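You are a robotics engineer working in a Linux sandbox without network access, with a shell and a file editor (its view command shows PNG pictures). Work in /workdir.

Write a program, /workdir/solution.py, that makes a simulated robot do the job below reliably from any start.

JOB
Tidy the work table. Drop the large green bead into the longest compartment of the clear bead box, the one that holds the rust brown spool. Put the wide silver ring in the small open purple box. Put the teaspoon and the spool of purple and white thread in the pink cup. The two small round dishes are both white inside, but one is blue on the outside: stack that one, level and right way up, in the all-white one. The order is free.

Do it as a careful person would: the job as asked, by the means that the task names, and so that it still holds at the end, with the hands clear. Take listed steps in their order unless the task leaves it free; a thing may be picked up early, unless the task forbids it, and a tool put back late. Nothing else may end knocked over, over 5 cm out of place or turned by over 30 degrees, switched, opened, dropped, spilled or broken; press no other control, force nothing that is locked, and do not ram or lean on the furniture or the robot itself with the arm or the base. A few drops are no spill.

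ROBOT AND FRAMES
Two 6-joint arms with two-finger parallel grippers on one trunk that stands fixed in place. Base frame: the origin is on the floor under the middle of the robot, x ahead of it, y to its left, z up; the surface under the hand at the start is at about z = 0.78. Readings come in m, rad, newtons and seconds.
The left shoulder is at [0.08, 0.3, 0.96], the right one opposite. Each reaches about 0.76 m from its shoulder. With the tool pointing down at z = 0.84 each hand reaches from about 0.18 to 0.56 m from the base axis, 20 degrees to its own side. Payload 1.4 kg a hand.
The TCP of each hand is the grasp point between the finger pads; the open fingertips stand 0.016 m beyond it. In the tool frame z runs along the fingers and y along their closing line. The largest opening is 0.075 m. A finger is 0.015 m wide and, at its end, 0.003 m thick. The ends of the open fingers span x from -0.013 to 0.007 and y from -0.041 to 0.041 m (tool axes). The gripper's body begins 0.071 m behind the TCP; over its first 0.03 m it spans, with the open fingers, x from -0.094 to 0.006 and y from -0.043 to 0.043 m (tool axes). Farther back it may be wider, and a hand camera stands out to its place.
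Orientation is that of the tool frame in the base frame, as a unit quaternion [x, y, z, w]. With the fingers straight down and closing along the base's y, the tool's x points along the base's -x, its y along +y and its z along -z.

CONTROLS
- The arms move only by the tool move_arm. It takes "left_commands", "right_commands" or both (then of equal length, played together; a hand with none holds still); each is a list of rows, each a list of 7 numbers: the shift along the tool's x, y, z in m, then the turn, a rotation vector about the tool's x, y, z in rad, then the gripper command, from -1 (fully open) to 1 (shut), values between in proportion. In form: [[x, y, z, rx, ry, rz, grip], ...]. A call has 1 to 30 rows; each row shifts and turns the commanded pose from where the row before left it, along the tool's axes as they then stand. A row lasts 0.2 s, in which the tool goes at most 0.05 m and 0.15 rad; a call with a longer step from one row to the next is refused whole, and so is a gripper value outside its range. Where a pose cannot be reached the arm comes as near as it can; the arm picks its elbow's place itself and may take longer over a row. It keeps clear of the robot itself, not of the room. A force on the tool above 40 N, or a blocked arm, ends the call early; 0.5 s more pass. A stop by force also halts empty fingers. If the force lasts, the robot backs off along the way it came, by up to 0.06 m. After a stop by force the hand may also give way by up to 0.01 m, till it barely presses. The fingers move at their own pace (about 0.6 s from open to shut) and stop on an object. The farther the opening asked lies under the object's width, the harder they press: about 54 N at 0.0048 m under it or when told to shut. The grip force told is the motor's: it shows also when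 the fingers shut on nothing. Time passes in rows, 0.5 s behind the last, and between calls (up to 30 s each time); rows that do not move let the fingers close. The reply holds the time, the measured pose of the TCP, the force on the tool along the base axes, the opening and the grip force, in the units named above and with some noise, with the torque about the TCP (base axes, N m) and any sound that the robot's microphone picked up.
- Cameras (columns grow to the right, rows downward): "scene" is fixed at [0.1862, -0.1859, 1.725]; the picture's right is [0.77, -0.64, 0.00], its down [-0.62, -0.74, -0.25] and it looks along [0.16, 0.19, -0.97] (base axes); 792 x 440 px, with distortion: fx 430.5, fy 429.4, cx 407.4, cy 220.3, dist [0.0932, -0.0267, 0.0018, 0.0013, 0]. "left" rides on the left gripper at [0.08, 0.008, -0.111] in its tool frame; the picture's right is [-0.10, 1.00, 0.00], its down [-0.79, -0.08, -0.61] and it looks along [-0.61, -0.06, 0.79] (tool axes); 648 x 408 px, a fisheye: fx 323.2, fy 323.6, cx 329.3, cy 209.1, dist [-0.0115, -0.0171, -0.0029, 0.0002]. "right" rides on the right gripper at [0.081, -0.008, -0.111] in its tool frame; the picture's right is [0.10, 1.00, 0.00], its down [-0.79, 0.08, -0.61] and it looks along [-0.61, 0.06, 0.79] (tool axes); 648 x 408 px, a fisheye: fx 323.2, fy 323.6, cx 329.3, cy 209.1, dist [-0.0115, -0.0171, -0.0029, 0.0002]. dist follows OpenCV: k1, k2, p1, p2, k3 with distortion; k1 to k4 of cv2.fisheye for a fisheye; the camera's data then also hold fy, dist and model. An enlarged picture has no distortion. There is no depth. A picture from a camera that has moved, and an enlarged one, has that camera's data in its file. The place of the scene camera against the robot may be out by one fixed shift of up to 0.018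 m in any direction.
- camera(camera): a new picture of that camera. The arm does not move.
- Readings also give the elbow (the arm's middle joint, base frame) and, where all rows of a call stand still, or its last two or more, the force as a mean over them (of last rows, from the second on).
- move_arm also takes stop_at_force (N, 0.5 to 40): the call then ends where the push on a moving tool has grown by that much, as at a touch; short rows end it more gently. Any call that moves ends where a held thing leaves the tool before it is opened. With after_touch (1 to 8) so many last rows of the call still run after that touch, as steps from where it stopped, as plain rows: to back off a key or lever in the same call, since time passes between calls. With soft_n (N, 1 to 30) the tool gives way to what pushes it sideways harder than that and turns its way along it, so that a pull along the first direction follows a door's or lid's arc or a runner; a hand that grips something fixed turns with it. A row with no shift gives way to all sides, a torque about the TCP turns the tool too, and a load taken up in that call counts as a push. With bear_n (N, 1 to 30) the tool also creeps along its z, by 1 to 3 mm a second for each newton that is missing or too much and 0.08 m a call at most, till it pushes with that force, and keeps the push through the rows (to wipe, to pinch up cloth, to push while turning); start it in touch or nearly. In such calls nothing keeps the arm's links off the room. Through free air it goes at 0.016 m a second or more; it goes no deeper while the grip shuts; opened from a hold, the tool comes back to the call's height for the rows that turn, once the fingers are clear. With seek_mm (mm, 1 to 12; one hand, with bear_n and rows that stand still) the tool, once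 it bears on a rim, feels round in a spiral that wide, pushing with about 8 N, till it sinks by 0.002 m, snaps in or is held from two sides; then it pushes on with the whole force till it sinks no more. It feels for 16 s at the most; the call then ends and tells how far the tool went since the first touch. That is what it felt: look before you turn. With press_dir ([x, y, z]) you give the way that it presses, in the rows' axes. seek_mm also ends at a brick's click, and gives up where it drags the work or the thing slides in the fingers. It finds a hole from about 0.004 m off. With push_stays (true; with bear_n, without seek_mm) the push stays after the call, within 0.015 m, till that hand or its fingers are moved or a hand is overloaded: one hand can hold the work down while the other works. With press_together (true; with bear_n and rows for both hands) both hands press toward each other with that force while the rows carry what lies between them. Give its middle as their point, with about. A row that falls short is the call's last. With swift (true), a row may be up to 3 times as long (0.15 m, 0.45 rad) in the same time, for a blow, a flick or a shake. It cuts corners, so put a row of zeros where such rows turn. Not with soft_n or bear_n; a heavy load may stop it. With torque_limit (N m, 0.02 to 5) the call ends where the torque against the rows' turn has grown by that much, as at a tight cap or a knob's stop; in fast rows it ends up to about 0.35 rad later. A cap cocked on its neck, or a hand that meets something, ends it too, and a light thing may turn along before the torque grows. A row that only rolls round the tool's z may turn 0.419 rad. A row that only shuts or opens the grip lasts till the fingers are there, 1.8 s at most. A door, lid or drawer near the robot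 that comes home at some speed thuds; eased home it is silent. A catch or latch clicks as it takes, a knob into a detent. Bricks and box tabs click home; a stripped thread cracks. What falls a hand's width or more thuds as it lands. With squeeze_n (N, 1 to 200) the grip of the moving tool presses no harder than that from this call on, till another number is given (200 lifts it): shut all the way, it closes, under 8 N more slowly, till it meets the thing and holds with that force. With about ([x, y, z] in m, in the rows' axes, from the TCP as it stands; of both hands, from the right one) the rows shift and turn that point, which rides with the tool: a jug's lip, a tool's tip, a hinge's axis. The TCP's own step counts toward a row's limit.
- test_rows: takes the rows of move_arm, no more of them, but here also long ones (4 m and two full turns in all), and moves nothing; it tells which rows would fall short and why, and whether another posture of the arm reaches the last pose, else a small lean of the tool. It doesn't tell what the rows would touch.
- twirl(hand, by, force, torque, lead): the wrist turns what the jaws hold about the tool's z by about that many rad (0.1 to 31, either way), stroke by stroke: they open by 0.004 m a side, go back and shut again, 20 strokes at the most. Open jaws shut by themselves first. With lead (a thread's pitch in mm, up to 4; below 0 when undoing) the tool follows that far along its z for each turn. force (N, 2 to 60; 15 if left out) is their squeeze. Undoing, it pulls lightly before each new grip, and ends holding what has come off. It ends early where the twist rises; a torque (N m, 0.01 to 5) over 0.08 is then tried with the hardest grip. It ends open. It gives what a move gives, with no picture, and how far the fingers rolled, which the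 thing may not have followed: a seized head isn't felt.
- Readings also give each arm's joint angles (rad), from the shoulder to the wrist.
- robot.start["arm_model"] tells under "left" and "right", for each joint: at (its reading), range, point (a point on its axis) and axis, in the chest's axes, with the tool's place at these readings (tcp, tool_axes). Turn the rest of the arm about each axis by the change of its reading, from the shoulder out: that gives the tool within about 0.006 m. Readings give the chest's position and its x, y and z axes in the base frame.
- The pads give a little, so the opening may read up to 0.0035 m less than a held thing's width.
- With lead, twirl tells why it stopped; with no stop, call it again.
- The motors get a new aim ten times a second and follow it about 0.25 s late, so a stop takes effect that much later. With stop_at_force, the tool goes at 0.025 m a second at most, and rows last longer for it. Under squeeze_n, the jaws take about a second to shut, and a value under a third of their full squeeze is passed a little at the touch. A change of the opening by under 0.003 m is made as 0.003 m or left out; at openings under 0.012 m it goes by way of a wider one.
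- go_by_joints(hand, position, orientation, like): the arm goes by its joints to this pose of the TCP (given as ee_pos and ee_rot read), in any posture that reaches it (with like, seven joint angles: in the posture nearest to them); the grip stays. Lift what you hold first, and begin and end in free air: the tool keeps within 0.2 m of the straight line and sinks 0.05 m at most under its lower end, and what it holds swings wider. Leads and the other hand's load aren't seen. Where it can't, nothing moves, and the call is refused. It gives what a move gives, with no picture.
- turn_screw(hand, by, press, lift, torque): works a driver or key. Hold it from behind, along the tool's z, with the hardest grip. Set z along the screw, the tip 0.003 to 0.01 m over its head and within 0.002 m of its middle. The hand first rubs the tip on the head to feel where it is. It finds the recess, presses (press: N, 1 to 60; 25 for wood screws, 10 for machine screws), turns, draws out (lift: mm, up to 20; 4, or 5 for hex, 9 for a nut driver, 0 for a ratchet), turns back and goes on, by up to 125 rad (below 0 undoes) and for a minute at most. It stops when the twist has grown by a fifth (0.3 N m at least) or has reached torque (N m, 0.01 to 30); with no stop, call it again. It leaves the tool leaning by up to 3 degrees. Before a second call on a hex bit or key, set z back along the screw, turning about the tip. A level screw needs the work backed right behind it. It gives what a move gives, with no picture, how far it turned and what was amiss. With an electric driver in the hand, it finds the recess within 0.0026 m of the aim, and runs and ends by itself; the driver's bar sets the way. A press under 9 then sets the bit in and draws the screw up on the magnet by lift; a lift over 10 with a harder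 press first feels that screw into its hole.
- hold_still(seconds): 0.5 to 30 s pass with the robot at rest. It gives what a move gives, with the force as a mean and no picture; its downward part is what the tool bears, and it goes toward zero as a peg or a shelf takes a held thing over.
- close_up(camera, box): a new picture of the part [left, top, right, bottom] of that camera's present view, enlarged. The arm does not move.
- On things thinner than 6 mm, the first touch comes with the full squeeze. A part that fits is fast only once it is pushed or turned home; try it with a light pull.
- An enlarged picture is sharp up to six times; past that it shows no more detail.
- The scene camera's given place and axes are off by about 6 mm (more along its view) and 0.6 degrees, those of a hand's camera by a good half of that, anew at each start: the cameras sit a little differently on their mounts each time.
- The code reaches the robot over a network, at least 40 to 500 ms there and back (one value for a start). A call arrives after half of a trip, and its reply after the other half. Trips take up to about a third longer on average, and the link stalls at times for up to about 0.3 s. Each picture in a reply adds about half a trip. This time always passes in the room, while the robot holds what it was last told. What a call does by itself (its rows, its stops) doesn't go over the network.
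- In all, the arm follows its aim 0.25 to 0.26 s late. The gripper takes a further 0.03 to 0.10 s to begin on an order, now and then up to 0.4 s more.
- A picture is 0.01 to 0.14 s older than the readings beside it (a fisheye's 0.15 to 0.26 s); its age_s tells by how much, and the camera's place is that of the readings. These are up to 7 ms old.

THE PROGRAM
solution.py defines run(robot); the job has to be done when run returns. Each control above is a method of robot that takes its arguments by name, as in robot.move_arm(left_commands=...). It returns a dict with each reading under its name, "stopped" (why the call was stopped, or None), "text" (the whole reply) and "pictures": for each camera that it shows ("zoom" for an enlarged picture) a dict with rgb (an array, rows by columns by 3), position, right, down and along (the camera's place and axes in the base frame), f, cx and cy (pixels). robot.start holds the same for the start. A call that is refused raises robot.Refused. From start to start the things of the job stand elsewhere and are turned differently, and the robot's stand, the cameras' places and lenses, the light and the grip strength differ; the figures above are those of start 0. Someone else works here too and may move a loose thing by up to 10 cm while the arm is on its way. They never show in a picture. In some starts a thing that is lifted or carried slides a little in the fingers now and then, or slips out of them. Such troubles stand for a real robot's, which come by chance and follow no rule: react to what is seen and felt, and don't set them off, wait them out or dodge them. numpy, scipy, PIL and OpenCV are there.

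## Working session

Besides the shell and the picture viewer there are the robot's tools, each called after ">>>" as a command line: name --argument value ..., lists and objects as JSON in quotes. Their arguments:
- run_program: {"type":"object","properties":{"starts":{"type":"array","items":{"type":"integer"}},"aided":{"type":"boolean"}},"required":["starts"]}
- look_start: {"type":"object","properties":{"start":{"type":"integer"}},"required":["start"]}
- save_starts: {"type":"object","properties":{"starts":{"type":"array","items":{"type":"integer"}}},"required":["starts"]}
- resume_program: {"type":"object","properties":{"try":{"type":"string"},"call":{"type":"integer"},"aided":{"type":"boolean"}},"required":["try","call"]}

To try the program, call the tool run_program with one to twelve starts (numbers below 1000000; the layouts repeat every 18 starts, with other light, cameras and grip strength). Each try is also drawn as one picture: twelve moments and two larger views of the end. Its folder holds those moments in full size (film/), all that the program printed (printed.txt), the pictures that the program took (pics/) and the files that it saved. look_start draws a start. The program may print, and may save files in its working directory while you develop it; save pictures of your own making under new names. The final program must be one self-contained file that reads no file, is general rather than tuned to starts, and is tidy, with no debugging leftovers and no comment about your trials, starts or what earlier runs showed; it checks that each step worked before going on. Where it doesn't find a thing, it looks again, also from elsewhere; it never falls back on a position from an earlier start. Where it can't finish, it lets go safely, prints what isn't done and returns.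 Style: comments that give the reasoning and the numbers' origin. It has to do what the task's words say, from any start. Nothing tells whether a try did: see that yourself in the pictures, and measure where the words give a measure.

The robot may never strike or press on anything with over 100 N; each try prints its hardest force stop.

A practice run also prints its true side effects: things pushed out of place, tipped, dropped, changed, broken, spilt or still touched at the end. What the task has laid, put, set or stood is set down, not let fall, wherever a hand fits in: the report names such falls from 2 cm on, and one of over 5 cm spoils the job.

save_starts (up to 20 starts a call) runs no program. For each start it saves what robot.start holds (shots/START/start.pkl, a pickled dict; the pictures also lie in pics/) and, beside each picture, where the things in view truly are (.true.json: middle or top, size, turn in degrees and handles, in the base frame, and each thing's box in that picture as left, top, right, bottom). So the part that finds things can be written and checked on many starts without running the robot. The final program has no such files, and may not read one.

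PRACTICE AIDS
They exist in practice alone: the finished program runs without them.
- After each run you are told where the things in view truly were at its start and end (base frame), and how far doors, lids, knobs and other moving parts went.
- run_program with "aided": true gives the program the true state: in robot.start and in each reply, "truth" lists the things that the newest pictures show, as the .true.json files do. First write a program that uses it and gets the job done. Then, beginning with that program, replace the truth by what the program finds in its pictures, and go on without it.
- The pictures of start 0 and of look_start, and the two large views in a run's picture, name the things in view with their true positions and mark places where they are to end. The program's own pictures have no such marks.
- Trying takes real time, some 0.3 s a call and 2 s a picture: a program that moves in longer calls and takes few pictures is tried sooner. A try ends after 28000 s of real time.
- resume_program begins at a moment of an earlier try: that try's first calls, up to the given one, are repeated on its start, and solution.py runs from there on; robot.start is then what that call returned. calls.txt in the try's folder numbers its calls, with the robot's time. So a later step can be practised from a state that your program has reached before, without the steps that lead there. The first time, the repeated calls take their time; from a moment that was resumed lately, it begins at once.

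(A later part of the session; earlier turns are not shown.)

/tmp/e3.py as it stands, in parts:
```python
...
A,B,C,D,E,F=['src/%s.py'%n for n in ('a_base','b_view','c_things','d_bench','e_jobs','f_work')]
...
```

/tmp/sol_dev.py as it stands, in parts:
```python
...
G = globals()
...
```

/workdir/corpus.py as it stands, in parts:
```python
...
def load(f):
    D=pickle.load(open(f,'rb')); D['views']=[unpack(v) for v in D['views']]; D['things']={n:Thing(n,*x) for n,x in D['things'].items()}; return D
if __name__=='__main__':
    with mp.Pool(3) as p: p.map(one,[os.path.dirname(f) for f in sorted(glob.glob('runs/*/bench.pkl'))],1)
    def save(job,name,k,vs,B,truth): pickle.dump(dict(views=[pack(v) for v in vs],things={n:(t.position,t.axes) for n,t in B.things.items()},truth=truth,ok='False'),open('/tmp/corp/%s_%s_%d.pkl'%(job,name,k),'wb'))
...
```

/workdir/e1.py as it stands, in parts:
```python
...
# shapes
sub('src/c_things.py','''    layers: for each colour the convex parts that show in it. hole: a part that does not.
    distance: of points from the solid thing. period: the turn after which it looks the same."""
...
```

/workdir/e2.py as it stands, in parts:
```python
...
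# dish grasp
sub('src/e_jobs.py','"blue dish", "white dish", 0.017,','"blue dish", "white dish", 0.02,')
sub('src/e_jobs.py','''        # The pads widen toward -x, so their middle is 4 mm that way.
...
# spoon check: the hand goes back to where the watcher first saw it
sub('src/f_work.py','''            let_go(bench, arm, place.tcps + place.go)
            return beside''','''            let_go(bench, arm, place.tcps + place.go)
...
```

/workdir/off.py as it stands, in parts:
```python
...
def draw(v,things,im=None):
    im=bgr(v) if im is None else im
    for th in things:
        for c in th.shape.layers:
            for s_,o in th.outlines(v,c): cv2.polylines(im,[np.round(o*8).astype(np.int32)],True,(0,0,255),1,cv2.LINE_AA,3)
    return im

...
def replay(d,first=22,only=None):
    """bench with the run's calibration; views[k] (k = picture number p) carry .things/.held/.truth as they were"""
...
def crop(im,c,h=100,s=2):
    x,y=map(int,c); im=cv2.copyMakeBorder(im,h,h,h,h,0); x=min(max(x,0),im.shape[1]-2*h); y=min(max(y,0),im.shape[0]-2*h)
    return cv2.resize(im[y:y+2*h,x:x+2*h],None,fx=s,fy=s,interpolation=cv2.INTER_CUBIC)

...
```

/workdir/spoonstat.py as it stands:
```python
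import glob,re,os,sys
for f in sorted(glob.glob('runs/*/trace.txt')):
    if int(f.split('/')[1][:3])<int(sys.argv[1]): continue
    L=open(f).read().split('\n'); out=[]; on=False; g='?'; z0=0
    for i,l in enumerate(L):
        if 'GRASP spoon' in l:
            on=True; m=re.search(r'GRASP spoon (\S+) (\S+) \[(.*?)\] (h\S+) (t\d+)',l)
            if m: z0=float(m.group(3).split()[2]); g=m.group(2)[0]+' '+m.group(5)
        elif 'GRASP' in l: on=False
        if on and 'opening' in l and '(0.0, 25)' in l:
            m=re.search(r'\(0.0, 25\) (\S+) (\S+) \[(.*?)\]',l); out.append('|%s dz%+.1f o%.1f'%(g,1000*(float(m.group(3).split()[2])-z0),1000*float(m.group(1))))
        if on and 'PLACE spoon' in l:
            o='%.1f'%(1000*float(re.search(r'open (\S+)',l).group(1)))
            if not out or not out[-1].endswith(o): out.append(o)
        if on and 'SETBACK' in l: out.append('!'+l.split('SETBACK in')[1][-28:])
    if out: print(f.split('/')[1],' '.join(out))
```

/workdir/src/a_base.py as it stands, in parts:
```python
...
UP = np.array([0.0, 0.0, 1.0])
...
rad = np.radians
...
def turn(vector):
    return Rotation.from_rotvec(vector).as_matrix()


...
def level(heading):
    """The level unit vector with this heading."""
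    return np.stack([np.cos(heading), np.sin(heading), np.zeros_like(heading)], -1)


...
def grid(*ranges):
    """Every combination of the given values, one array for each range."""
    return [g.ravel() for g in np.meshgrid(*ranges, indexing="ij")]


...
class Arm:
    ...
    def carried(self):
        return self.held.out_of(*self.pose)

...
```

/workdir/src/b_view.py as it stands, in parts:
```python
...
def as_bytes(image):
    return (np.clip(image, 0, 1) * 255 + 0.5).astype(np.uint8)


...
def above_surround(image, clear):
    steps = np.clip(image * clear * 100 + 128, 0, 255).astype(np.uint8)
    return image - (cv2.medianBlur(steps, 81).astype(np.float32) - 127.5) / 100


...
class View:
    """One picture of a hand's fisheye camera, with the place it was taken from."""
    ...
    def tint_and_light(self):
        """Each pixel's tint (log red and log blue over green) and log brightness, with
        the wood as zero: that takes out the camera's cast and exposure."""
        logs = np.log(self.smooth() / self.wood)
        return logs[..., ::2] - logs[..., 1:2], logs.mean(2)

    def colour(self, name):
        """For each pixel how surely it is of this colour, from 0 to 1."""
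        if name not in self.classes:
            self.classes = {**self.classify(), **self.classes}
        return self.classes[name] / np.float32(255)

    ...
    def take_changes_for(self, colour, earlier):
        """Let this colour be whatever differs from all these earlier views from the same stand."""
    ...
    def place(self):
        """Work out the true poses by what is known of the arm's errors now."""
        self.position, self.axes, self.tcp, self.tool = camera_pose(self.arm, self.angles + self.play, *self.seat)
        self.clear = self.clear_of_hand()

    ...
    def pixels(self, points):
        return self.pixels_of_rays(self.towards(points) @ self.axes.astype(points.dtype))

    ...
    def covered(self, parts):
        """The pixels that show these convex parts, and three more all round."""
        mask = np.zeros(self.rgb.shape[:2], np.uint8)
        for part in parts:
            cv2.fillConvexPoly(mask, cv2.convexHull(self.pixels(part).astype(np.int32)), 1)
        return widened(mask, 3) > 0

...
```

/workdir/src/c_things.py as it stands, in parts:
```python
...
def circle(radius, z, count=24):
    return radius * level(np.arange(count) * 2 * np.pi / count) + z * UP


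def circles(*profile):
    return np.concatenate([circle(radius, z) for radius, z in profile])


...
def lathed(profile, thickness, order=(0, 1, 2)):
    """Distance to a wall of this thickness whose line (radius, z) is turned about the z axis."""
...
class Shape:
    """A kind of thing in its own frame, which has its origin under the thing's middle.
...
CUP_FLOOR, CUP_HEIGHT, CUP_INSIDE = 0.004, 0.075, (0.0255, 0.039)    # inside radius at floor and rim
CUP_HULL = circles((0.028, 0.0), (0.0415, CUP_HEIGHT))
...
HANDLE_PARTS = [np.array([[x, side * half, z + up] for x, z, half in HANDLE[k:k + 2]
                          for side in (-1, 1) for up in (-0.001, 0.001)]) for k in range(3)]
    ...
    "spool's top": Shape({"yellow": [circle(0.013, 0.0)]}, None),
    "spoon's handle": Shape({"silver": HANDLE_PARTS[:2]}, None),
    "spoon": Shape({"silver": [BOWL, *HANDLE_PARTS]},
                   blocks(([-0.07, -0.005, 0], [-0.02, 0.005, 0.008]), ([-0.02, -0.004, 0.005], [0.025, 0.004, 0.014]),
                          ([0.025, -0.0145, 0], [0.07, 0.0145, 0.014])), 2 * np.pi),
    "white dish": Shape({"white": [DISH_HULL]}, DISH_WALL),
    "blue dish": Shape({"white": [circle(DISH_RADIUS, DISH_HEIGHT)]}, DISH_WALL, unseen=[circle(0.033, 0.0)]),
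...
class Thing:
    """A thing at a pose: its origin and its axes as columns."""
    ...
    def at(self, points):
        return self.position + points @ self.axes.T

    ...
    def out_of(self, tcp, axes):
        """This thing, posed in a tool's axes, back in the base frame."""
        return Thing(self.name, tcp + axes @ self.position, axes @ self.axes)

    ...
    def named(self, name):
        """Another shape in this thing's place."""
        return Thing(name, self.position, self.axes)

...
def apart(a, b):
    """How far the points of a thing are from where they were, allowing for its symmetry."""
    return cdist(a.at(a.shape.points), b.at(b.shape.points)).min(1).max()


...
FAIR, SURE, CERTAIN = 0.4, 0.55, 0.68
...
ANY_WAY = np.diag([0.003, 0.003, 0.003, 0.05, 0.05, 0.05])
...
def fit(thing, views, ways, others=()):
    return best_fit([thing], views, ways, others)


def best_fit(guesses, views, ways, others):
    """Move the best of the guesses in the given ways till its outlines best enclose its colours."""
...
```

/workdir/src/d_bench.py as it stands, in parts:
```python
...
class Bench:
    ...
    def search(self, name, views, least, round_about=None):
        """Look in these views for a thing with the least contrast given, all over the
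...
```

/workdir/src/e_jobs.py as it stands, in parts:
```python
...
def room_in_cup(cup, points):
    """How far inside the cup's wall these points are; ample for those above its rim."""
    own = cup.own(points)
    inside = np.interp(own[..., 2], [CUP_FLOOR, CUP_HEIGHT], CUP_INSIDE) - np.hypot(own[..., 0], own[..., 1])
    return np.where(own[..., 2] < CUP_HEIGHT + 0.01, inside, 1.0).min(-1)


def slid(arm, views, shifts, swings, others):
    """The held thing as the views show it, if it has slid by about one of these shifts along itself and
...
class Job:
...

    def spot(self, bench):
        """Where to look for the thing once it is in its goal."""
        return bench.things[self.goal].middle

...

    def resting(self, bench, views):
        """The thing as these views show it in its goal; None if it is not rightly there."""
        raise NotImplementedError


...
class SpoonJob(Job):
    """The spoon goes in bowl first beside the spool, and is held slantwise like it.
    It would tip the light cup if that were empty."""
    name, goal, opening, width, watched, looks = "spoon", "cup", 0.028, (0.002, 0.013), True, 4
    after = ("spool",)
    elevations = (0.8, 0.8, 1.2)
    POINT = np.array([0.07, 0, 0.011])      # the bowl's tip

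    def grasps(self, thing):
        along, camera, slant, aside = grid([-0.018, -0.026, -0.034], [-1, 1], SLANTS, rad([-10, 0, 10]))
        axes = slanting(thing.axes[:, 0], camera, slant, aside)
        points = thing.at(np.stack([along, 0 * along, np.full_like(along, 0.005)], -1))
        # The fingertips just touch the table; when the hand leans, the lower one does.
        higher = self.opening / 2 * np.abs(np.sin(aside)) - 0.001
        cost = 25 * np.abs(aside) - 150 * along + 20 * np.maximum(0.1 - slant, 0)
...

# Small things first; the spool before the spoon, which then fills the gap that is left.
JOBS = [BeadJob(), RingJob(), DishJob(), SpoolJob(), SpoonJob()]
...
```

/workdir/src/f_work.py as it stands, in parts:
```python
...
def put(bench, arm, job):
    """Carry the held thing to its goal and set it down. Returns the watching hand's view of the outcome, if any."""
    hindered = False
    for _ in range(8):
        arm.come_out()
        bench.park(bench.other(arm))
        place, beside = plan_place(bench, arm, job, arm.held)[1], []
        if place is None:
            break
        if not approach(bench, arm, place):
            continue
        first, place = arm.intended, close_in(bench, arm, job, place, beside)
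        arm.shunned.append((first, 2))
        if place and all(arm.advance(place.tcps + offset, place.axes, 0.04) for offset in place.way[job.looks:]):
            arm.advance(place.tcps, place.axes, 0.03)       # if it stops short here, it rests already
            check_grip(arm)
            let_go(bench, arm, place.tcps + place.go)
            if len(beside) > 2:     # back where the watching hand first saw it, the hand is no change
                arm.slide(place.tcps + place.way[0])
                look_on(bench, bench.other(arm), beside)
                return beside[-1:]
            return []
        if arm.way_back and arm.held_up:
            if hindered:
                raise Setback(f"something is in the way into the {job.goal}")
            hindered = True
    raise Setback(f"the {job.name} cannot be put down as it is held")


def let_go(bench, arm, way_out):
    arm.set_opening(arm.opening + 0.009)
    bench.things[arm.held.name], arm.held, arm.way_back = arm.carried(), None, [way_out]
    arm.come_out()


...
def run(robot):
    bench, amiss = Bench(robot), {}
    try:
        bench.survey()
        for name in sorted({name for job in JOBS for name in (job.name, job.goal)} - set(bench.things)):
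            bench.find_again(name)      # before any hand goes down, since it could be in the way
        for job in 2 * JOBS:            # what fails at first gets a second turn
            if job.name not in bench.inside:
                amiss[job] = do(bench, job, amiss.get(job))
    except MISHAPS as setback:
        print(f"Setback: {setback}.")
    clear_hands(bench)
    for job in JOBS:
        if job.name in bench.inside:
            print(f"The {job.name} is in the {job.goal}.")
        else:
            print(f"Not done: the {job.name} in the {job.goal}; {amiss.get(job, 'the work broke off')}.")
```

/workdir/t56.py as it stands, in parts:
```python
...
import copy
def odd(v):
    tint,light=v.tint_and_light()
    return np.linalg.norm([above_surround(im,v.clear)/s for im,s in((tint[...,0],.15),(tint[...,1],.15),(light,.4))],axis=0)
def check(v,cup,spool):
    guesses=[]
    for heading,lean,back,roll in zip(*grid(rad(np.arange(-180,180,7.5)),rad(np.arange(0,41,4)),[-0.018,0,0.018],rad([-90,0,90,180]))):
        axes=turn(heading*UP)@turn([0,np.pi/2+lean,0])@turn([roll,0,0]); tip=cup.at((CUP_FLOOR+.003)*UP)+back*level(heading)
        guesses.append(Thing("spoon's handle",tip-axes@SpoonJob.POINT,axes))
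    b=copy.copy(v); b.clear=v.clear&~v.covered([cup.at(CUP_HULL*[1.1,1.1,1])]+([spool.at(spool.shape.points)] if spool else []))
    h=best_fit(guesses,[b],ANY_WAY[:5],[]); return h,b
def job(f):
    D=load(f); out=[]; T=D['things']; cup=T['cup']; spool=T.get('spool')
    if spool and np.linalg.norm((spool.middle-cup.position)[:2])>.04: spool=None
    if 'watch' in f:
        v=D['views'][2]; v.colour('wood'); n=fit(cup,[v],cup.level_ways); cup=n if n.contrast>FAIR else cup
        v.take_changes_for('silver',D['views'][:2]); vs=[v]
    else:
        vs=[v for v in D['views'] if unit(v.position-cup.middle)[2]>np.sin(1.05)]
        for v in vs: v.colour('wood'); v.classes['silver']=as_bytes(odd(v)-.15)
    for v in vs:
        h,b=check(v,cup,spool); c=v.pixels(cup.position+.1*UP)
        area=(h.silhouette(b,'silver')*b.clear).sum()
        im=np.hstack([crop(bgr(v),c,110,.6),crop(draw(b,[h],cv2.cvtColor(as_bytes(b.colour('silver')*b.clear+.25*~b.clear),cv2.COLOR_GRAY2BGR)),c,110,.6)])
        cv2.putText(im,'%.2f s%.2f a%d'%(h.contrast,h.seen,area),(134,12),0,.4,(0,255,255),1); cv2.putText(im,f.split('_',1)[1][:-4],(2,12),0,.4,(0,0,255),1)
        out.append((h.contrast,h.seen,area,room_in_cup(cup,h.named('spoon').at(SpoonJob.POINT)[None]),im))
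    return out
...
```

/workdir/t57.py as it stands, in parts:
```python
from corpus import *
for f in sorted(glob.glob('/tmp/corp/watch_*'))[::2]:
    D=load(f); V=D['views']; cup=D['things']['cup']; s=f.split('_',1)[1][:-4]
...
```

View /tmp/s4.png

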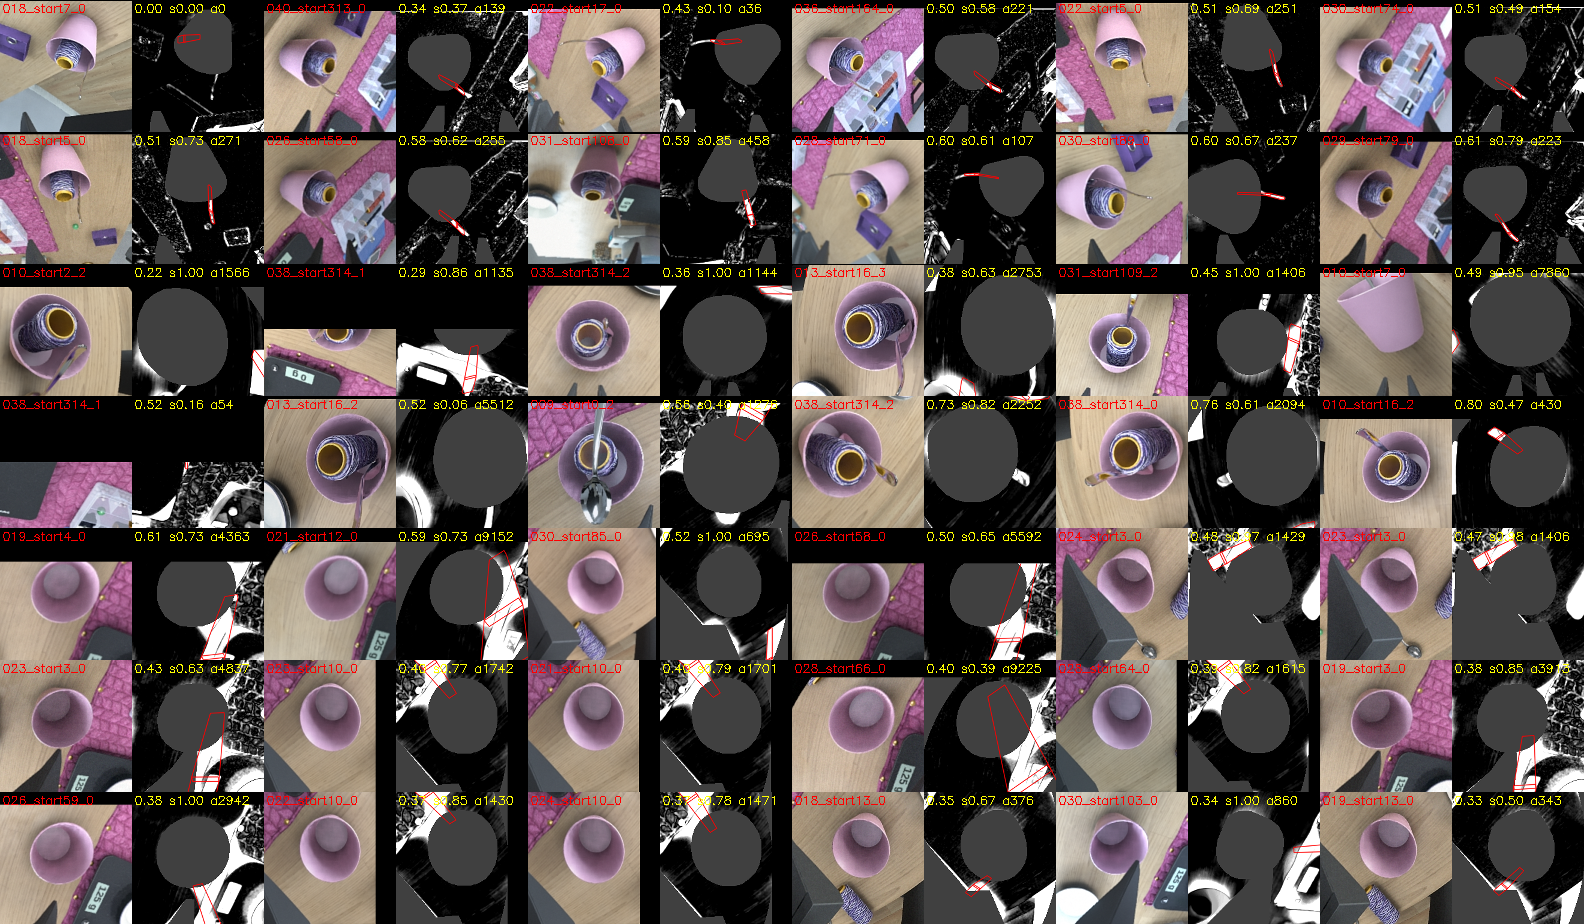

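```bash
cd /workdir; python3 - <<'EOF'
s=open('t56.py').read()
s=s.replace("def check(","""def odd(v):
    light=v.tint_and_light()[1]
    bare=np.minimum(v.colour('wood'),1.5-np.abs(light)/.6).clip(0,1)*v.clear
    return cv2.morphologyEx(1-bare,cv2.MORPH_TOPHAT,cv2.getStructuringElement(cv2.MORPH_ELLIPSE,(35,35)))+.15
def check(""")
open('t56.py','w').write(s)
EOF
python3 t56.py spoon; cp /tmp/s1.png /tmp/s3.png; python3 t56.py steep; python3 -c "
import cv2,numpy as np
b,c=[cv2.imread('/tmp/s%d.png'%k) for k in(3,1)]
cv2.imwrite('/tmp/s4.png',np.vstack([b,c[:264]]))"; grep -l "RELEASE spoon" runs/0[2-4]*/trace.txt | wc -l; ls /tmp/corp/watch_0[2-4]* | wc -l
```

```text
-0.00/0.00/0.025 -0.00/0.03/0.009 0.00/0.01/0.006 0.47/0.10/0.010 0.49/0.12/0.011 0.53/0.04/0.008 0.55/0.11/0.008 0.58/0.08/0.008 0.61/0.11/0.009 0.66/0.34/0.012 0.72/0.38/0.003 0.72/0.51/0.024
0.64/0.14/0.008 0.58/0.20/0.005 0.58/0.20/0.004 0.58/0.23/0.011 0.57/0.46/0.014 0.52/0.19/0.009 0.51/0.20/0.006 0.50/0.23/0.026 0.50/0.16/0.009 0.50/0.04/0.008 0.49/0.24/0.014 0.49/0.24/0.025 0.48/0.17/-0.004 0.47/0.04/0.007 0.46/0.16/0.011 0.45/0.28/0.021 0.45/0.13/0.008 0.43/0.14/0.008 0.42/0.20/0.005 0.35/0.27/0.008 0.30/0.23/0.009 0.28/0.27/0.009 0.00/0.00/0.008 0.00/0.00/0.008 0.00/0.00/0.008 0.00/0.00/0.006 0.00/0.00/0.008 0.00/0.00/0.008 0.00/0.00/0.026 0.00/0.00/0.008 0.00/0.00/0.008 0.00/0.00/0.026 0.00/0.00/0.008 0.00/0.00/0.008 0.00/0.00/0.009 -0.00/0.00/0.008 -0.00/0.00/0.006 -0.00/0.00/0.008 -0.00/0.02/0.009 -0.00/0.01/0.008 -0.00/0.00/0.009 -0.01/0.00/0.008
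48
48
```

View /tmp/s4.png

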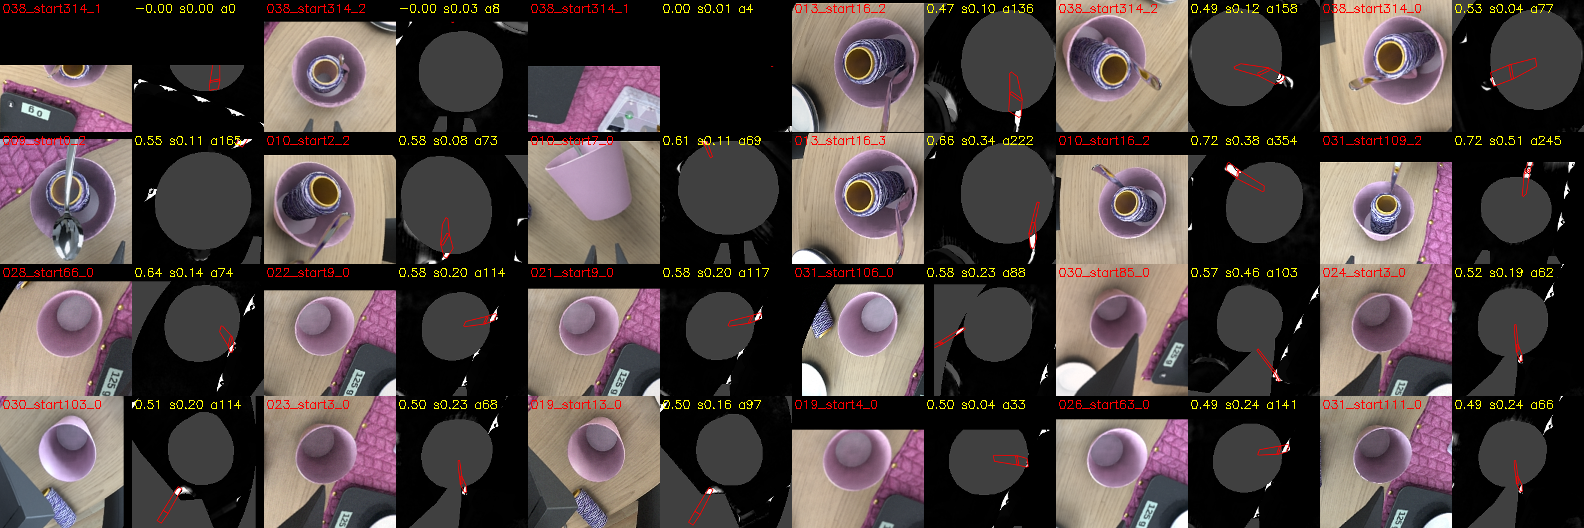

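```bash
cd /workdir; cat > t58.py <<'EOF'
from t56 import *
def job(f):
    D=load(f); T=D['things']; cup=T['cup']; spool=T.get('spool'); out=[]
    if spool and np.linalg.norm((spool.middle-cup.position)[:2])>.04: spool=None
    guesses=[]
    for heading,lean,back,roll in zip(*grid(rad(np.arange(-180,180,7.5)),rad(np.arange(0,41,4)),[-0.018,0,0.018],rad([0,90]))):
        axes=turn(heading*UP)@turn([0,np.pi/2+lean,0])@turn([roll,0,0]); tip=cup.at((CUP_FLOOR+.003)*UP)+back*level(heading)
        guesses.append(Thing("spoon's handle",tip-axes@SpoonJob.POINT,axes))
    vs=D['views'][-3:]
    for mode in (0,1):
        bs=[]
        for v in vs:
            v.colour('wood'); b=copy.copy(v); b.classes=dict(v.classes)
            if mode: b.classes['silver']=np.maximum(v.classes['silver'],as_bytes(odd(v)-.15))
            b.clear=v.clear&~v.covered([cup.at(CUP_HULL*[1.1,1.1,1])]+([spool.at(spool.shape.points)] if spool else [])); bs.append(b)
        h=best_fit(guesses,bs,ANY_WAY[:5],[]); r=room_in_cup(cup,h.named('spoon').at(SpoonJob.POINT)[None])
        out.append('%.2f/%.2f%s'%(h.contrast,h.seen,'' if -.01<r<.04 else 'x'))
    return out
if __name__=='__main__':
    for k in('spoon','spool'):
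        with mp.Pool(3) as p: R=p.map(job,sorted(glob.glob('/tmp/corp/%s_*'%k))[::1 if k=='spoon' else 2],1)
        for m in(0,1): print(k,m,' '.join(sorted((r[m] for r in R),reverse=True)))
EOF
time python3 t58.py
```

```text
spoon 0 0.50/0.28 0.44/1.00x 0.43/0.80 0.41/0.71x 0.36/1.00x 0.35/1.00 0.31/0.86 0.26/1.00 0.26/0.80 0.26/0.74 0.22/0.69x 0.18/0.74
spoon 1 0.52/0.38 0.49/0.65 0.47/1.00x 0.46/1.00x 0.43/0.19 0.42/0.79 0.37/1.00x 0.36/0.75x 0.34/1.00 0.25/1.00 0.21/0.71 0.16/0.68x
spool 0 0.58/0.63 0.57/0.54x 0.56/0.65 0.54/1.00x 0.52/0.52 0.51/1.00x 0.49/1.00x 0.48/0.36 0.47/1.00x 0.44/1.00x 0.42/1.00 0.42/0.38x 0.32/0.86 0.31/1.00x 0.31/0.58 0.29/0.38 0.26/0.88x 0.23/0.91 0.15/0.57 0.01/0.30 -0.10/0.07 -0.06/0.00 -0.05/0.00 -0.04/0.47 -0.03/0.01 -0.03/0.00 -0.02/0.01 -0.02/0.01 -0.02/0.00 -0.02/0.00 -0.01/0.01 -0.01/0.00 -0.01/0.00 -0.01/0.00 -0.01/0.00 -0.00/0.00 -0.00/0.00
spool 1 0.63/0.71 0.59/0.13 0.58/0.14 0.56/0.65 0.56/0.51x 0.52/0.52 0.51/1.00x 0.51/0.14 0.50/1.00x 0.48/1.00x 0.47/0.37 0.45/1.00x 0.44/1.00x 0.42/1.00 0.39/1.00 0.33/0.86 0.33/0.61 0.31/1.00x 0.31/0.55 0.28/0.90x 0.28/0.36 0.23/0.86 0.21/0.93 0.21/0.61x 0.17/0.71 0.06/0.59 -0.14/0.00 -0.11/0.00 -0.09/0.07 -0.05/0.01 -0.03/0.00 -0.02/0.00 -0.01/0.01 -0.01/0.00 -0.01/0.00 -0.00/0.00 -0.00/0.00
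real	0m48.971s
user	1m34.569s
sys	0m0.555s
```

```bash
cd /workdir; cat ed.py; python3 - <<'EOF'
def sub(f,a,b):
    s=open(f).read(); assert s.count(a)==1,(f,a,s.count(a)); open(f,'w').write(s.replace(a,b))
s=open('src/e_jobs.py').read()
old=s[s.index('''    def resting(self, bench, views):
        cup, guesses = bench.things[self.goal], []'''):s.index('# Small things first')]
new='''    def settled(self, bench):
        return bench.things[self.goal].named("standing spoon")

    def resting(self, bench, views):
        """By the part of its handle that shows beyond the cup and the spool; those may have been jogged."""
        cup, spool, guesses = bench.things[self.goal], bench.things["spool"], []
        for view in views:
            view.clear &= ~view.covered([cup.at(CUP_HULL * [1.1, 1.1, 1]), spool.at(spool.shape.points)])
        for heading, lean, back, roll in zip(*grid(rad(np.arange(-180, 180, 7.5)), rad(np.arange(0, 41, 4)),
                                                   [-0.018, 0.0, 0.018], rad([-90, 0, 90, 180]))):
            axes = turn(heading * UP) @ turn([0, np.pi / 2 + lean, 0]) @ turn([roll, 0, 0])
            tip = cup.at((CUP_FLOOR + 0.003) * UP) + back * level(heading)
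            guesses.append(Thing("spoon's handle", tip - axes @ self.POINT, axes))
        handle = best_fit(guesses, views, ANY_WAY[:5], [])
        in_cup = -0.01 < room_in_cup(cup, handle.at(self.POINT)[None]) < 0.04
        return self.settled(bench) if in_cup and handle.contrast > FAIR else None


'''
sub('src/e_jobs.py',old,new)
sub('src/e_jobs.py','''    elevations = (0.8, 0.8, 1.2)
''','''    elevations = ()     # upright it mirrors all round it; only the watching hand, to which it is a change, can tell it
''')
sub('src/e_jobs.py','''    def spot(self, bench):
        """Where to look''','''    def settled(self, bench):
        """The room that the thing takes up once it has been let go in its goal."""
        return bench.things[self.name]

    def spot(self, bench):
        """Where to look''')
sub('src/f_work.py','''            let_go(bench, arm, place.tcps + place.go)
''','''            let_go(bench, arm, place.tcps + place.go)
            bench.things[job.name] = job.settled(bench)
''')
sub('src/f_work.py','''print(f"Not done: the {job.name} in the {job.goal}; {amiss.get(job, 'the work broke off')}.")''','''print(f"Not done, as far as can be seen: the {job.name} in the {job.goal}; "
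                  f"{amiss.get(job, 'the work broke off')}.")''')
sub('src/c_things.py','''    "spoon's handle": Shape({"silver": HANDLE_PARTS[:2]}, None),
''','''    "spoon's handle": Shape({"silver": HANDLE_PARTS[:2]}, None),
    # The spoon in the cup can lean any way, so all the room within its handle's reach counts as taken.
    "standing spoon": Shape({"silver": [circles((0.04, CUP_HEIGHT), (0.065, 0.14))]},
                            lathed([(0.01, 0.08), (0.035, 0.11), (0.0, 0.11)], 0.06)),
''')
EOF
cat > t59.py <<'EOF'
from corpus import *
class Bn: pass
def job(f):
    D=load(f); B=Bn(); B.things=T=D['things']; cup=T['cup']; v=D['views'][2]; v.colour('wood')
    n=fit(cup,[v],cup.level_ways); T['cup']=n if n.contrast>FAIR else cup
    v.take_changes_for('silver',D['views'][:2]); H=[]; G=SpoonJob.resting.__globals__; bf=G['best_fit']
    def spy(*a): H.append(bf(*a)); return H[-1]
    G['best_fit']=spy
    r=SpoonJob().resting(B,[v]); h=H[0]
    # paint the handle out
    m=v.covered([h.at(np.array([[x,y,z] for x in(-.1,.0) for y in(-.008,.008) for z in(-.008,.014)]))])
    v.classes['silver'][m]=0
    r2=SpoonJob().resting(B,[v]); G['best_fit']=bf
    c=v.pixels(cup.position+.1*UP)
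    im=np.hstack([crop(bgr(v),c,110,.6),crop(draw(v,[H[1]],cv2.cvtColor(as_bytes(v.colour('silver')*v.clear+.25*~v.clear),cv2.COLOR_GRAY2BGR)),c,110,.6)])
    cv2.putText(im,'%.2f s%.2f'%(H[1].contrast,H[1].seen),(134,12),0,.4,(0,255,255),1)
    return h.contrast,h.seen,r is not None,H[1].contrast,H[1].seen,r2 is not None,im
if __name__=='__main__':
    with mp.Pool(3) as p: R=p.map(job,sorted(glob.glob('/tmp/corp/watch_*')),1)
    print('pos',sum(r[2] for r in R),len(R),' '.join('%.2f/%.2f'%r[:2] for r in sorted(R,key=lambda r:r[0])[:10]))
    R.sort(key=lambda r:-r[3])
    print('neg',sum(r[5] for r in R),' '.join('%.2f/%.2f'%r[3:5] for r in R[:30]))
    ims=[r[-1] for r in R][:18]
    cv2.imwrite('/tmp/s1.png',np.vstack([np.hstack(ims[k:k+6]) for k in range(0,len(ims),6)]))
EOF
time python3 t59.py; python3 spoonstat.py 26 | cut -c1-170
```

```text
def sub(f,a,b,n=1):
    f='/workdir/'+f; s=open(f).read(); assert s.count(a)==n,(f,a,s.count(a)); open(f,'w').write(s.replace(a,b))
def between(f,a,b,new):
    f='/workdir/'+f; s=open(f).read(); i=s.index(a); j=s.index(b,i) if b else len(s); open(f,'w').write(s[:i]+new+s[j:])
pos 57 59 0.00/0.00 0.34/0.37 0.43/0.10 0.50/0.58 0.51/0.69 0.51/0.49 0.51/0.73 0.58/0.62 0.59/0.85 0.60/0.61
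neg 6 0.67/0.28 0.63/0.72 0.58/0.12 0.46/0.97 0.43/0.49 0.41/0.08 0.39/0.09 0.39/0.20 0.38/0.27 0.38/0.50 0.37/0.11 0.35/1.00 0.32/0.05 0.30/0.18 0.28/0.13 0.21/0.03 0.14/0.02 0.13/0.02 0.10/0.02 0.09/0.02 0.00/0.00 0.00/0.00 0.00/0.00 0.00/0.00 0.00/0.00 0.00/0.00 0.00/0.00 0.00/0.00 0.00/0.00 0.00/0.00
026_start58 |l t13 dz+2.0 o6.6
026_start59 |r t17 dz+0.1 o6.3 !pose is now the measured one |l t34 dz+0.8 o6.5 !pose is now the measured one |l t34 dz+1.1 o6.5
026_start60 |l t27 dz+1.4 o6.2
026_start61 |l t7 dz+2.4 o6.5 !pose is now the measured one |l t9 dz+0.9 o6.9 !pose is now the measured one !he spoon is not where it was |l t10 dz+2.4 o6.1 !pose is now 
026_start62 |l t14 dz+7.9 o0.0 !he spoon is not where it was |l t14 dz+0.5 o7.0 !pose is now the measured one |r t14 dz+0.3 o6.1
026_start63 |l t14 dz+2.2 o7.0
028_start64 !pose is now the measured one |r t27 dz+2.2 o6.7
028_start66 |l t8 dz+1.1 o7.0 6.9
028_start67 |r t27 dz+2.1 o6.2
028_start68 |l t14 dz+2.7 o6.7
028_start70 |l t9 dz+1.7 o6.9
028_start71 |l t10 dz+0.2 o6.5
029_start65 |r t17 dz+2.1 o6.3
029_start67 |r t26 dz+2.1 o6.2
029_start69 |l t8 dz+1.8 o7.0 6.9
029_start70 |l t8 dz+2.1 o6.5 6.3 6.5
029_start79 |l t7 dz+2.4 o6.2
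030_start103 |r t27 dz+2.3 o6.7 !pose is now the measured one |r t39 dz+1.9 o6.5 6.2
030_start67 |r t27 dz+1.4 o6.2
030_start74 |l t19 dz+2.4 o6.4 6.2
030_start85 |r t26 dz+2.1 o6.7 6.4
030_start89 |l t9 dz+0.1 o6.8
030_start92 |l t26 dz+1.4 o6.3
031_start104 |l t14 dz+1.7 o6.4 6.1
031_start105 |l t14 dz+1.3 o6.5
031_start106 |r t35 dz+0.5 o6.6
031_start108 |r t8 dz+1.5 o6.7
031_start109 |l t0 dz+1.1 o6.8
031_start111 |l t9 dz+0.9 o6.7 !pose is now the measured one |l t10 dz+1.0 o6.7
035_start218 |l t20 dz+2.6 o6.7
036_start128 |l t26 dz+0.8 o6.1
036_start146 |l t27 dz+1.6 o6.2
036_start164 |l t27 dz+1.4 o6.6 6.2 5.9
036_start218 |l t27 dz+1.9 o6.4
040_start313 |l t7 dz+3.0 o6.3 5.9
040_start314 |l t14 dz+3.1 o1.5 !he spoon is not where it was |l t14 dz+0.6 o6.6
040_start323 |l t9 dz+0.4 o6.5
real	0m51.056s
user	1m40.663s
sys	0m0.159s
```

View /tmp/s1.png

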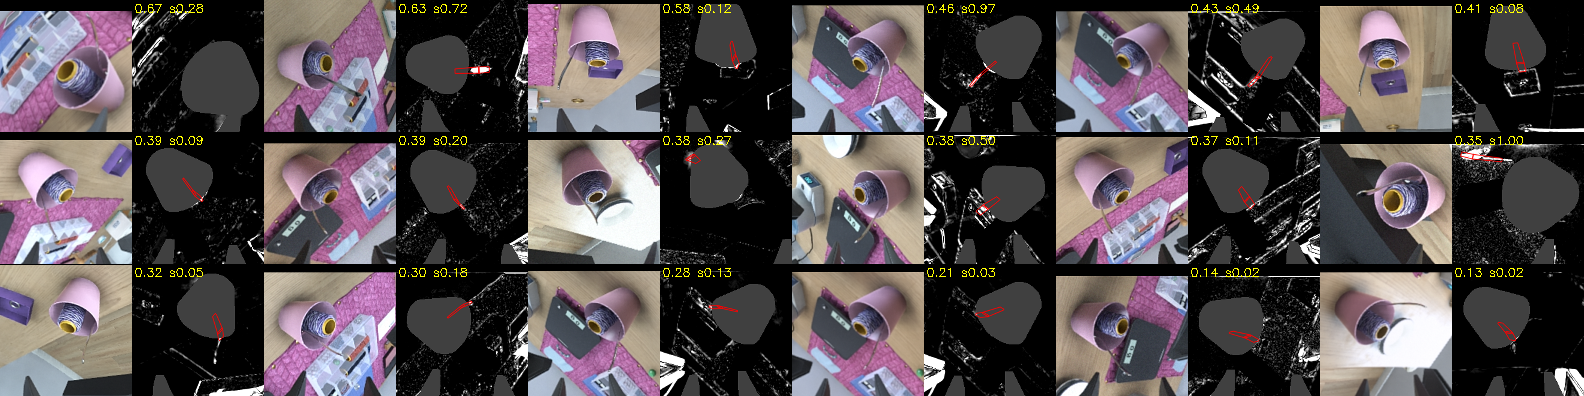

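```bash
cd /workdir; python3 - <<'EOF'
from ed import *
sub('src/e_jobs.py',"in_cup and handle.contrast > FAIR else None","in_cup and handle.match > 0.25 else None")
s=open('t59.py').read()
s=s.replace("H=[]; G=","v.classes['silver']=as_bytes((v.colour('silver')+.15*(v.colour('silver')>0))*float(sys.argv[1])-.15); H=[]; G=")
s=s.replace("return h.contrast,h.seen,r is not None,H[1].contrast","return h.match,h.seen,r is not None,H[1].match")
open('t59.py','w').write(s)
EOF
for k in 1 1.3 1.7; do python3 t59.py $k | cut -c1-200; done
```

```text
pos 56 59 0.00/0.00 0.06/0.10 0.15/0.37 0.31/0.49 0.33/0.41 0.36/0.58 0.44/0.69 0.45/0.62 0.46/0.61 0.47/0.73
neg 4 0.57/0.72 0.46/0.97 0.35/1.00 0.26/0.49 0.24/0.50 0.24/0.28 0.13/0.27 0.10/0.20 0.09/0.12 0.07/0.18 0.05/0.11 0.05/0.13 0.04/0.08 0.04/0.09 0.02/0.05 0.01/0.03 0.00/0.02 0.00/0.02 0.00/0.02 0.00
pos 58 59 0.03/0.06 0.31/0.42 0.36/0.60 0.40/0.56 0.41/0.78 0.41/0.61 0.47/0.73 0.51/0.72 0.52/0.58 0.54/0.58
neg 6 0.57/0.72 0.44/0.87 0.31/0.50 0.31/1.00 0.29/0.43 0.29/0.32 0.24/0.48 0.21/0.46 0.18/0.41 0.13/0.38 0.10/0.14 0.09/0.27 0.08/0.19 0.08/0.17 0.06/0.15 0.06/0.18 0.05/0.09 0.05/0.15 0.03/0.07 0.03
pos 58 59 0.07/0.12 0.25/1.00 0.38/0.60 0.41/0.80 0.42/0.55 0.44/0.61 0.50/0.67 0.51/0.72 0.53/0.86 0.53/0.67
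neg 10 0.64/0.72 0.59/0.75 0.46/0.79 0.45/0.67 0.41/0.83 0.39/0.51 0.34/1.00 0.34/1.00 0.31/0.57 0.31/0.44 0.21/0.56 0.20/0.50 0.20/0.59 0.19/0.41 0.17/0.33 0.14/0.31 0.14/0.32 0.13/0.39 0.13/0.22 0.1
```

```bash
cd /workdir; cat > t60.py <<'EOF'
from corpus import *
def old_changes(self,colour,earlier):
    tint, light = self.tint_and_light()
    change = np.min([np.hypot(np.linalg.norm(tint - old_tint, axis=2) / 0.12, above_surround(light - old_light, self.clear) / 0.2) for old_tint, old_light in map(View.tint_and_light, earlier)], 0)
    self.classes[colour] = as_bytes(change - 0.15)
class A: pass
def one(d):
    L=open(d+'/trace.txt').read().split('\n'); W=[]; out=[]
    if int(d.split('/')[-1][:3])<21: return []
    for i,l in enumerate(L):
        if 'RELEASE spoon' in l:
            after=[x for x in L[i:i+8] if '  look' in x]
            if not after: continue
            hand=after[0].split('look')[1].split()[0]; ps=[]; j=i
            while j>0 and 'GRASP' not in L[j]:
                if '  look '+hand in L[j]: ps.append(int(re.search(r' p(\d+)',L[j]).group(1)))
                j-=1
            if len(ps)>=4: W.append(ps[:4][::-1])
    if not W: return []
    B,V=replay(d,22,{p for w in W for p in w})
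    for w in W:
        vs=[V[p] for p in w]
        for v in vs[2:]:
            if 'spoon' not in v.truth or 'spoon' not in v.held_own: continue
            _,pose,own=v.held_own['spoon']; a=A(); a.pose=pose; a.carried=lambda: own.out_of(*pose); v.colour('wood'); r=[]
            for mode in range(3):
                (old_changes if mode==0 else View.take_changes_for)(v,'silver',vs[:2])
                if mode==2: v.classes['silver']=as_bytes((v.colour('silver')+.15*(v.colour('silver')>0))*1.3-.15)
                s=slid(a,[v],[-0.014,-0.007,0,0.007,0.014],rad(np.arange(-45,46,2.5)),list(v.things.values()))
                r+=[s.contrast,1000*np.linalg.norm(s.middle-pos(v.truth['spoon'])),1000*apart(s,a.carried())]
            out.append((d[5:],r))
    return out
if __name__=='__main__':
    with mp.Pool(3) as p: R=sum(p.map(one,[os.path.dirname(f) for f in sorted(glob.glob('runs/*/bench.pkl'))],1),[])
    X=np.array([r[1] for r in R]); np.set_printoptions(suppress=True,linewidth=150)
    print(len(X)); print(np.percentile(X,[0,5,25,50,75,95,100],axis=0).round(2))
    for n,r in R:
        if max(r[1::3])-min(r[1::3])>2 or max(r[2::3])-min(r[2::3])>3 or min(r[::3])<.4: print(n,np.round(r,2))
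EOF
time python3 t60.py
```

```text
96
[[ 0.34  0.54  0.56  0.32  0.56  0.51  0.33  0.78  0.4 ]
 [ 0.47  1.46  0.88  0.47  1.41  0.84  0.47  1.57  0.8 ]
 [ 0.63  2.47  2.    0.62  2.47  1.83  0.64  2.38  2.09]
 [ 0.67  3.23  3.82  0.68  3.14  3.88  0.69  3.35  3.72]
 [ 0.73  4.84  6.1   0.74  4.87  6.08  0.73  4.79  6.34]
 [ 0.83 10.92 22.8   0.85 11.54 23.91  0.85 11.16 24.55]
 [ 0.89 24.08 56.26  0.91 21.37 56.31  0.91 25.43 51.34]]
022_start15 [ 0.53 17.56 56.26  0.53 17.33 56.31  0.46 25.43 51.34]
036_start146 [ 0.49 11.79 36.    0.51 21.37 41.12  0.49 23.2  41.32]
036_start164 [ 0.34 14.29 34.17  0.32 13.32 37.9   0.33 12.83 38.08]
036_start164 [ 0.51 24.08 43.96  0.51 18.18 38.84  0.52 18.94 39.65]
real	0m24.982s
user	0m47.519s
sys	0m1.667s
```

```bash
cd /workdir; python3 - <<'EOF'
s=open('t60.py').read()
s=s.replace("out.append((d[5:],r))","""c=v.pixels(s.middle); t=v.pixels(pos(v.truth['spoon'])); im=draw(v,[s]); cv2.circle(im,tuple(map(int,t)),3,(0,255,0),-1)
            out.append((d[5:],r,np.vstack([crop(im,c,130,1),crop(draw(v,[a.carried()],cv2.cvtColor(as_bytes(v.colour('silver')*v.clear),cv2.COLOR_GRAY2BGR)),c,130,1)])))""")
s=s[:s.index("    X=np.array")]+"""    R=[r for r in R if r[1][7]>9]; print([(r[0],np.round(r[1][6:],2)) for r in R]); cv2.imwrite('/tmp/s1.png',np.hstack([r[2] for r in R]))
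"""
open('t61.py','w').write(s)
EOF
python3 t61.py; grep -n -A40 "GRASP spoon" runs/036_start164/trace.txt | grep -v "adv\|look" | cut -c1-210 | head -30
```

```text
[('022_start15', array([ 0.46, 25.43, 51.34])), ('026_start60', array([ 0.5 , 18.89, 39.15])), ('026_start63', array([ 0.76, 10.6 ,  8.15])), ('036_start146', array([ 0.49, 23.2 , 41.32])), ('036_start164', array([ 0.33, 12.83, 38.08])), ('036_start164', array([ 0.52, 18.94, 39.65]))]
198:313 p74 625.1 GRASP spoon 6 left [ 0.412 -0.059  0.796] h-109 t27 camz+135 cpu2
199-314 p74 628.1   opening l (0.028,) 0.0281 0.1 [0.2488 0.5172 0.9822]
201-317 p75 633.0 follow_up True spoon [ 0.405 -0.077  0.787] c0.62 s1.00 err(2.5 0.3 0.2) -1
204-320 p76 637.9 follow_up True spoon [ 0.406 -0.077  0.787] c0.61 s1.00 err(2.5 -0.2 0.2) -0
208-325 p76 647.7   opening l (0.0, 25) 0.0066 21.2 [ 0.4123 -0.0593  0.7974]
209-326 p76 650.6 PLACE spoon 3 [0.585 0.011 0.885] h-45 t58 camz-9 low0.796 held (12.4 -0.0 17.7) [ 0.89 -0.    0.45] [ 0.45  0.   -0.89] c0.00 open 0.0066 (3.0 -0.3 1.5) 1
212-333 p78 662.0 follow_up True cup [0.57  0.023 0.817] c0.82 s0.76 err(0.7 -2.4 -0.5)
213-333 p78 662.0 PLACE spoon -6 [0.576 0.012 0.885] h-59 t63 camz-21 low0.796 held (12.4 -0.0 17.7) [ 0.89 -0.    0.45] [ 0.45 -0.   -0.89] c0.00 open 0.0062 (0.8 0.7 -1.7) -3
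218-339 p80 671.1 PLACE spoon -2 [0.574 0.016 0.89 ] h-59 t68 camz-33 low0.802 held (12.4 -0.0 17.7) [ 0.89 -0.    0.45] [ 0.45 -0.   -0.89] c0.00 open 0.0062 (2.2 1.6 -4.5) 38
223-348 p83 683.9 HOLD moved 3.4 turn 1.7 spoon [ 0.587 -0.005  0.965] c0.86 s0.31 err(2.6 -0.4 -3.8) -3 tilt 97 98
224-348 p83 683.9 PLACE spoon 0 [0.574 0.016 0.892] h-59 t66 camz-29 low0.802 held (12.8 -0.0 19.2) [ 0.88 -0.    0.48] [ 0.48 -0.   -0.88] c0.00 open 0.0062 (2.6 -0.4 -3.8) -3
229-353 p85 691.8 HOLD moved 7.3 turn 2.9 spoon [ 0.585 -0.005  0.939] c0.76 s0.42 err(2.6 -1.2 -1.6) -14 tilt 92 92
230-353 p85 691.8 PLACE spoon -3 [0.574 0.015 0.886] h-59 t69 camz-35 low0.802 held (8.6 -0.0 15.7) [ 0.9  -0.    0.44] [ 0.44 -0.   -0.9 ] c0.00 open 0.0059 (2.6 -1.2 -1.6) -14
235-358 p86 702.5 RELEASE spoon [0.578 0.006 0.871] c0.00 s0.00 err(2.4 0.6 -1.9) -7 low0.801 tilt 95
236-359 p86 704.3   opening l (0.0149,) 0.0148 0.0 [0.5724 0.0154 0.8849]
238-362 p87 709.1 follow_up True cup [0.57  0.023 0.817] c0.83 s0.74 err(0.9 -2.3 -0.5)
```

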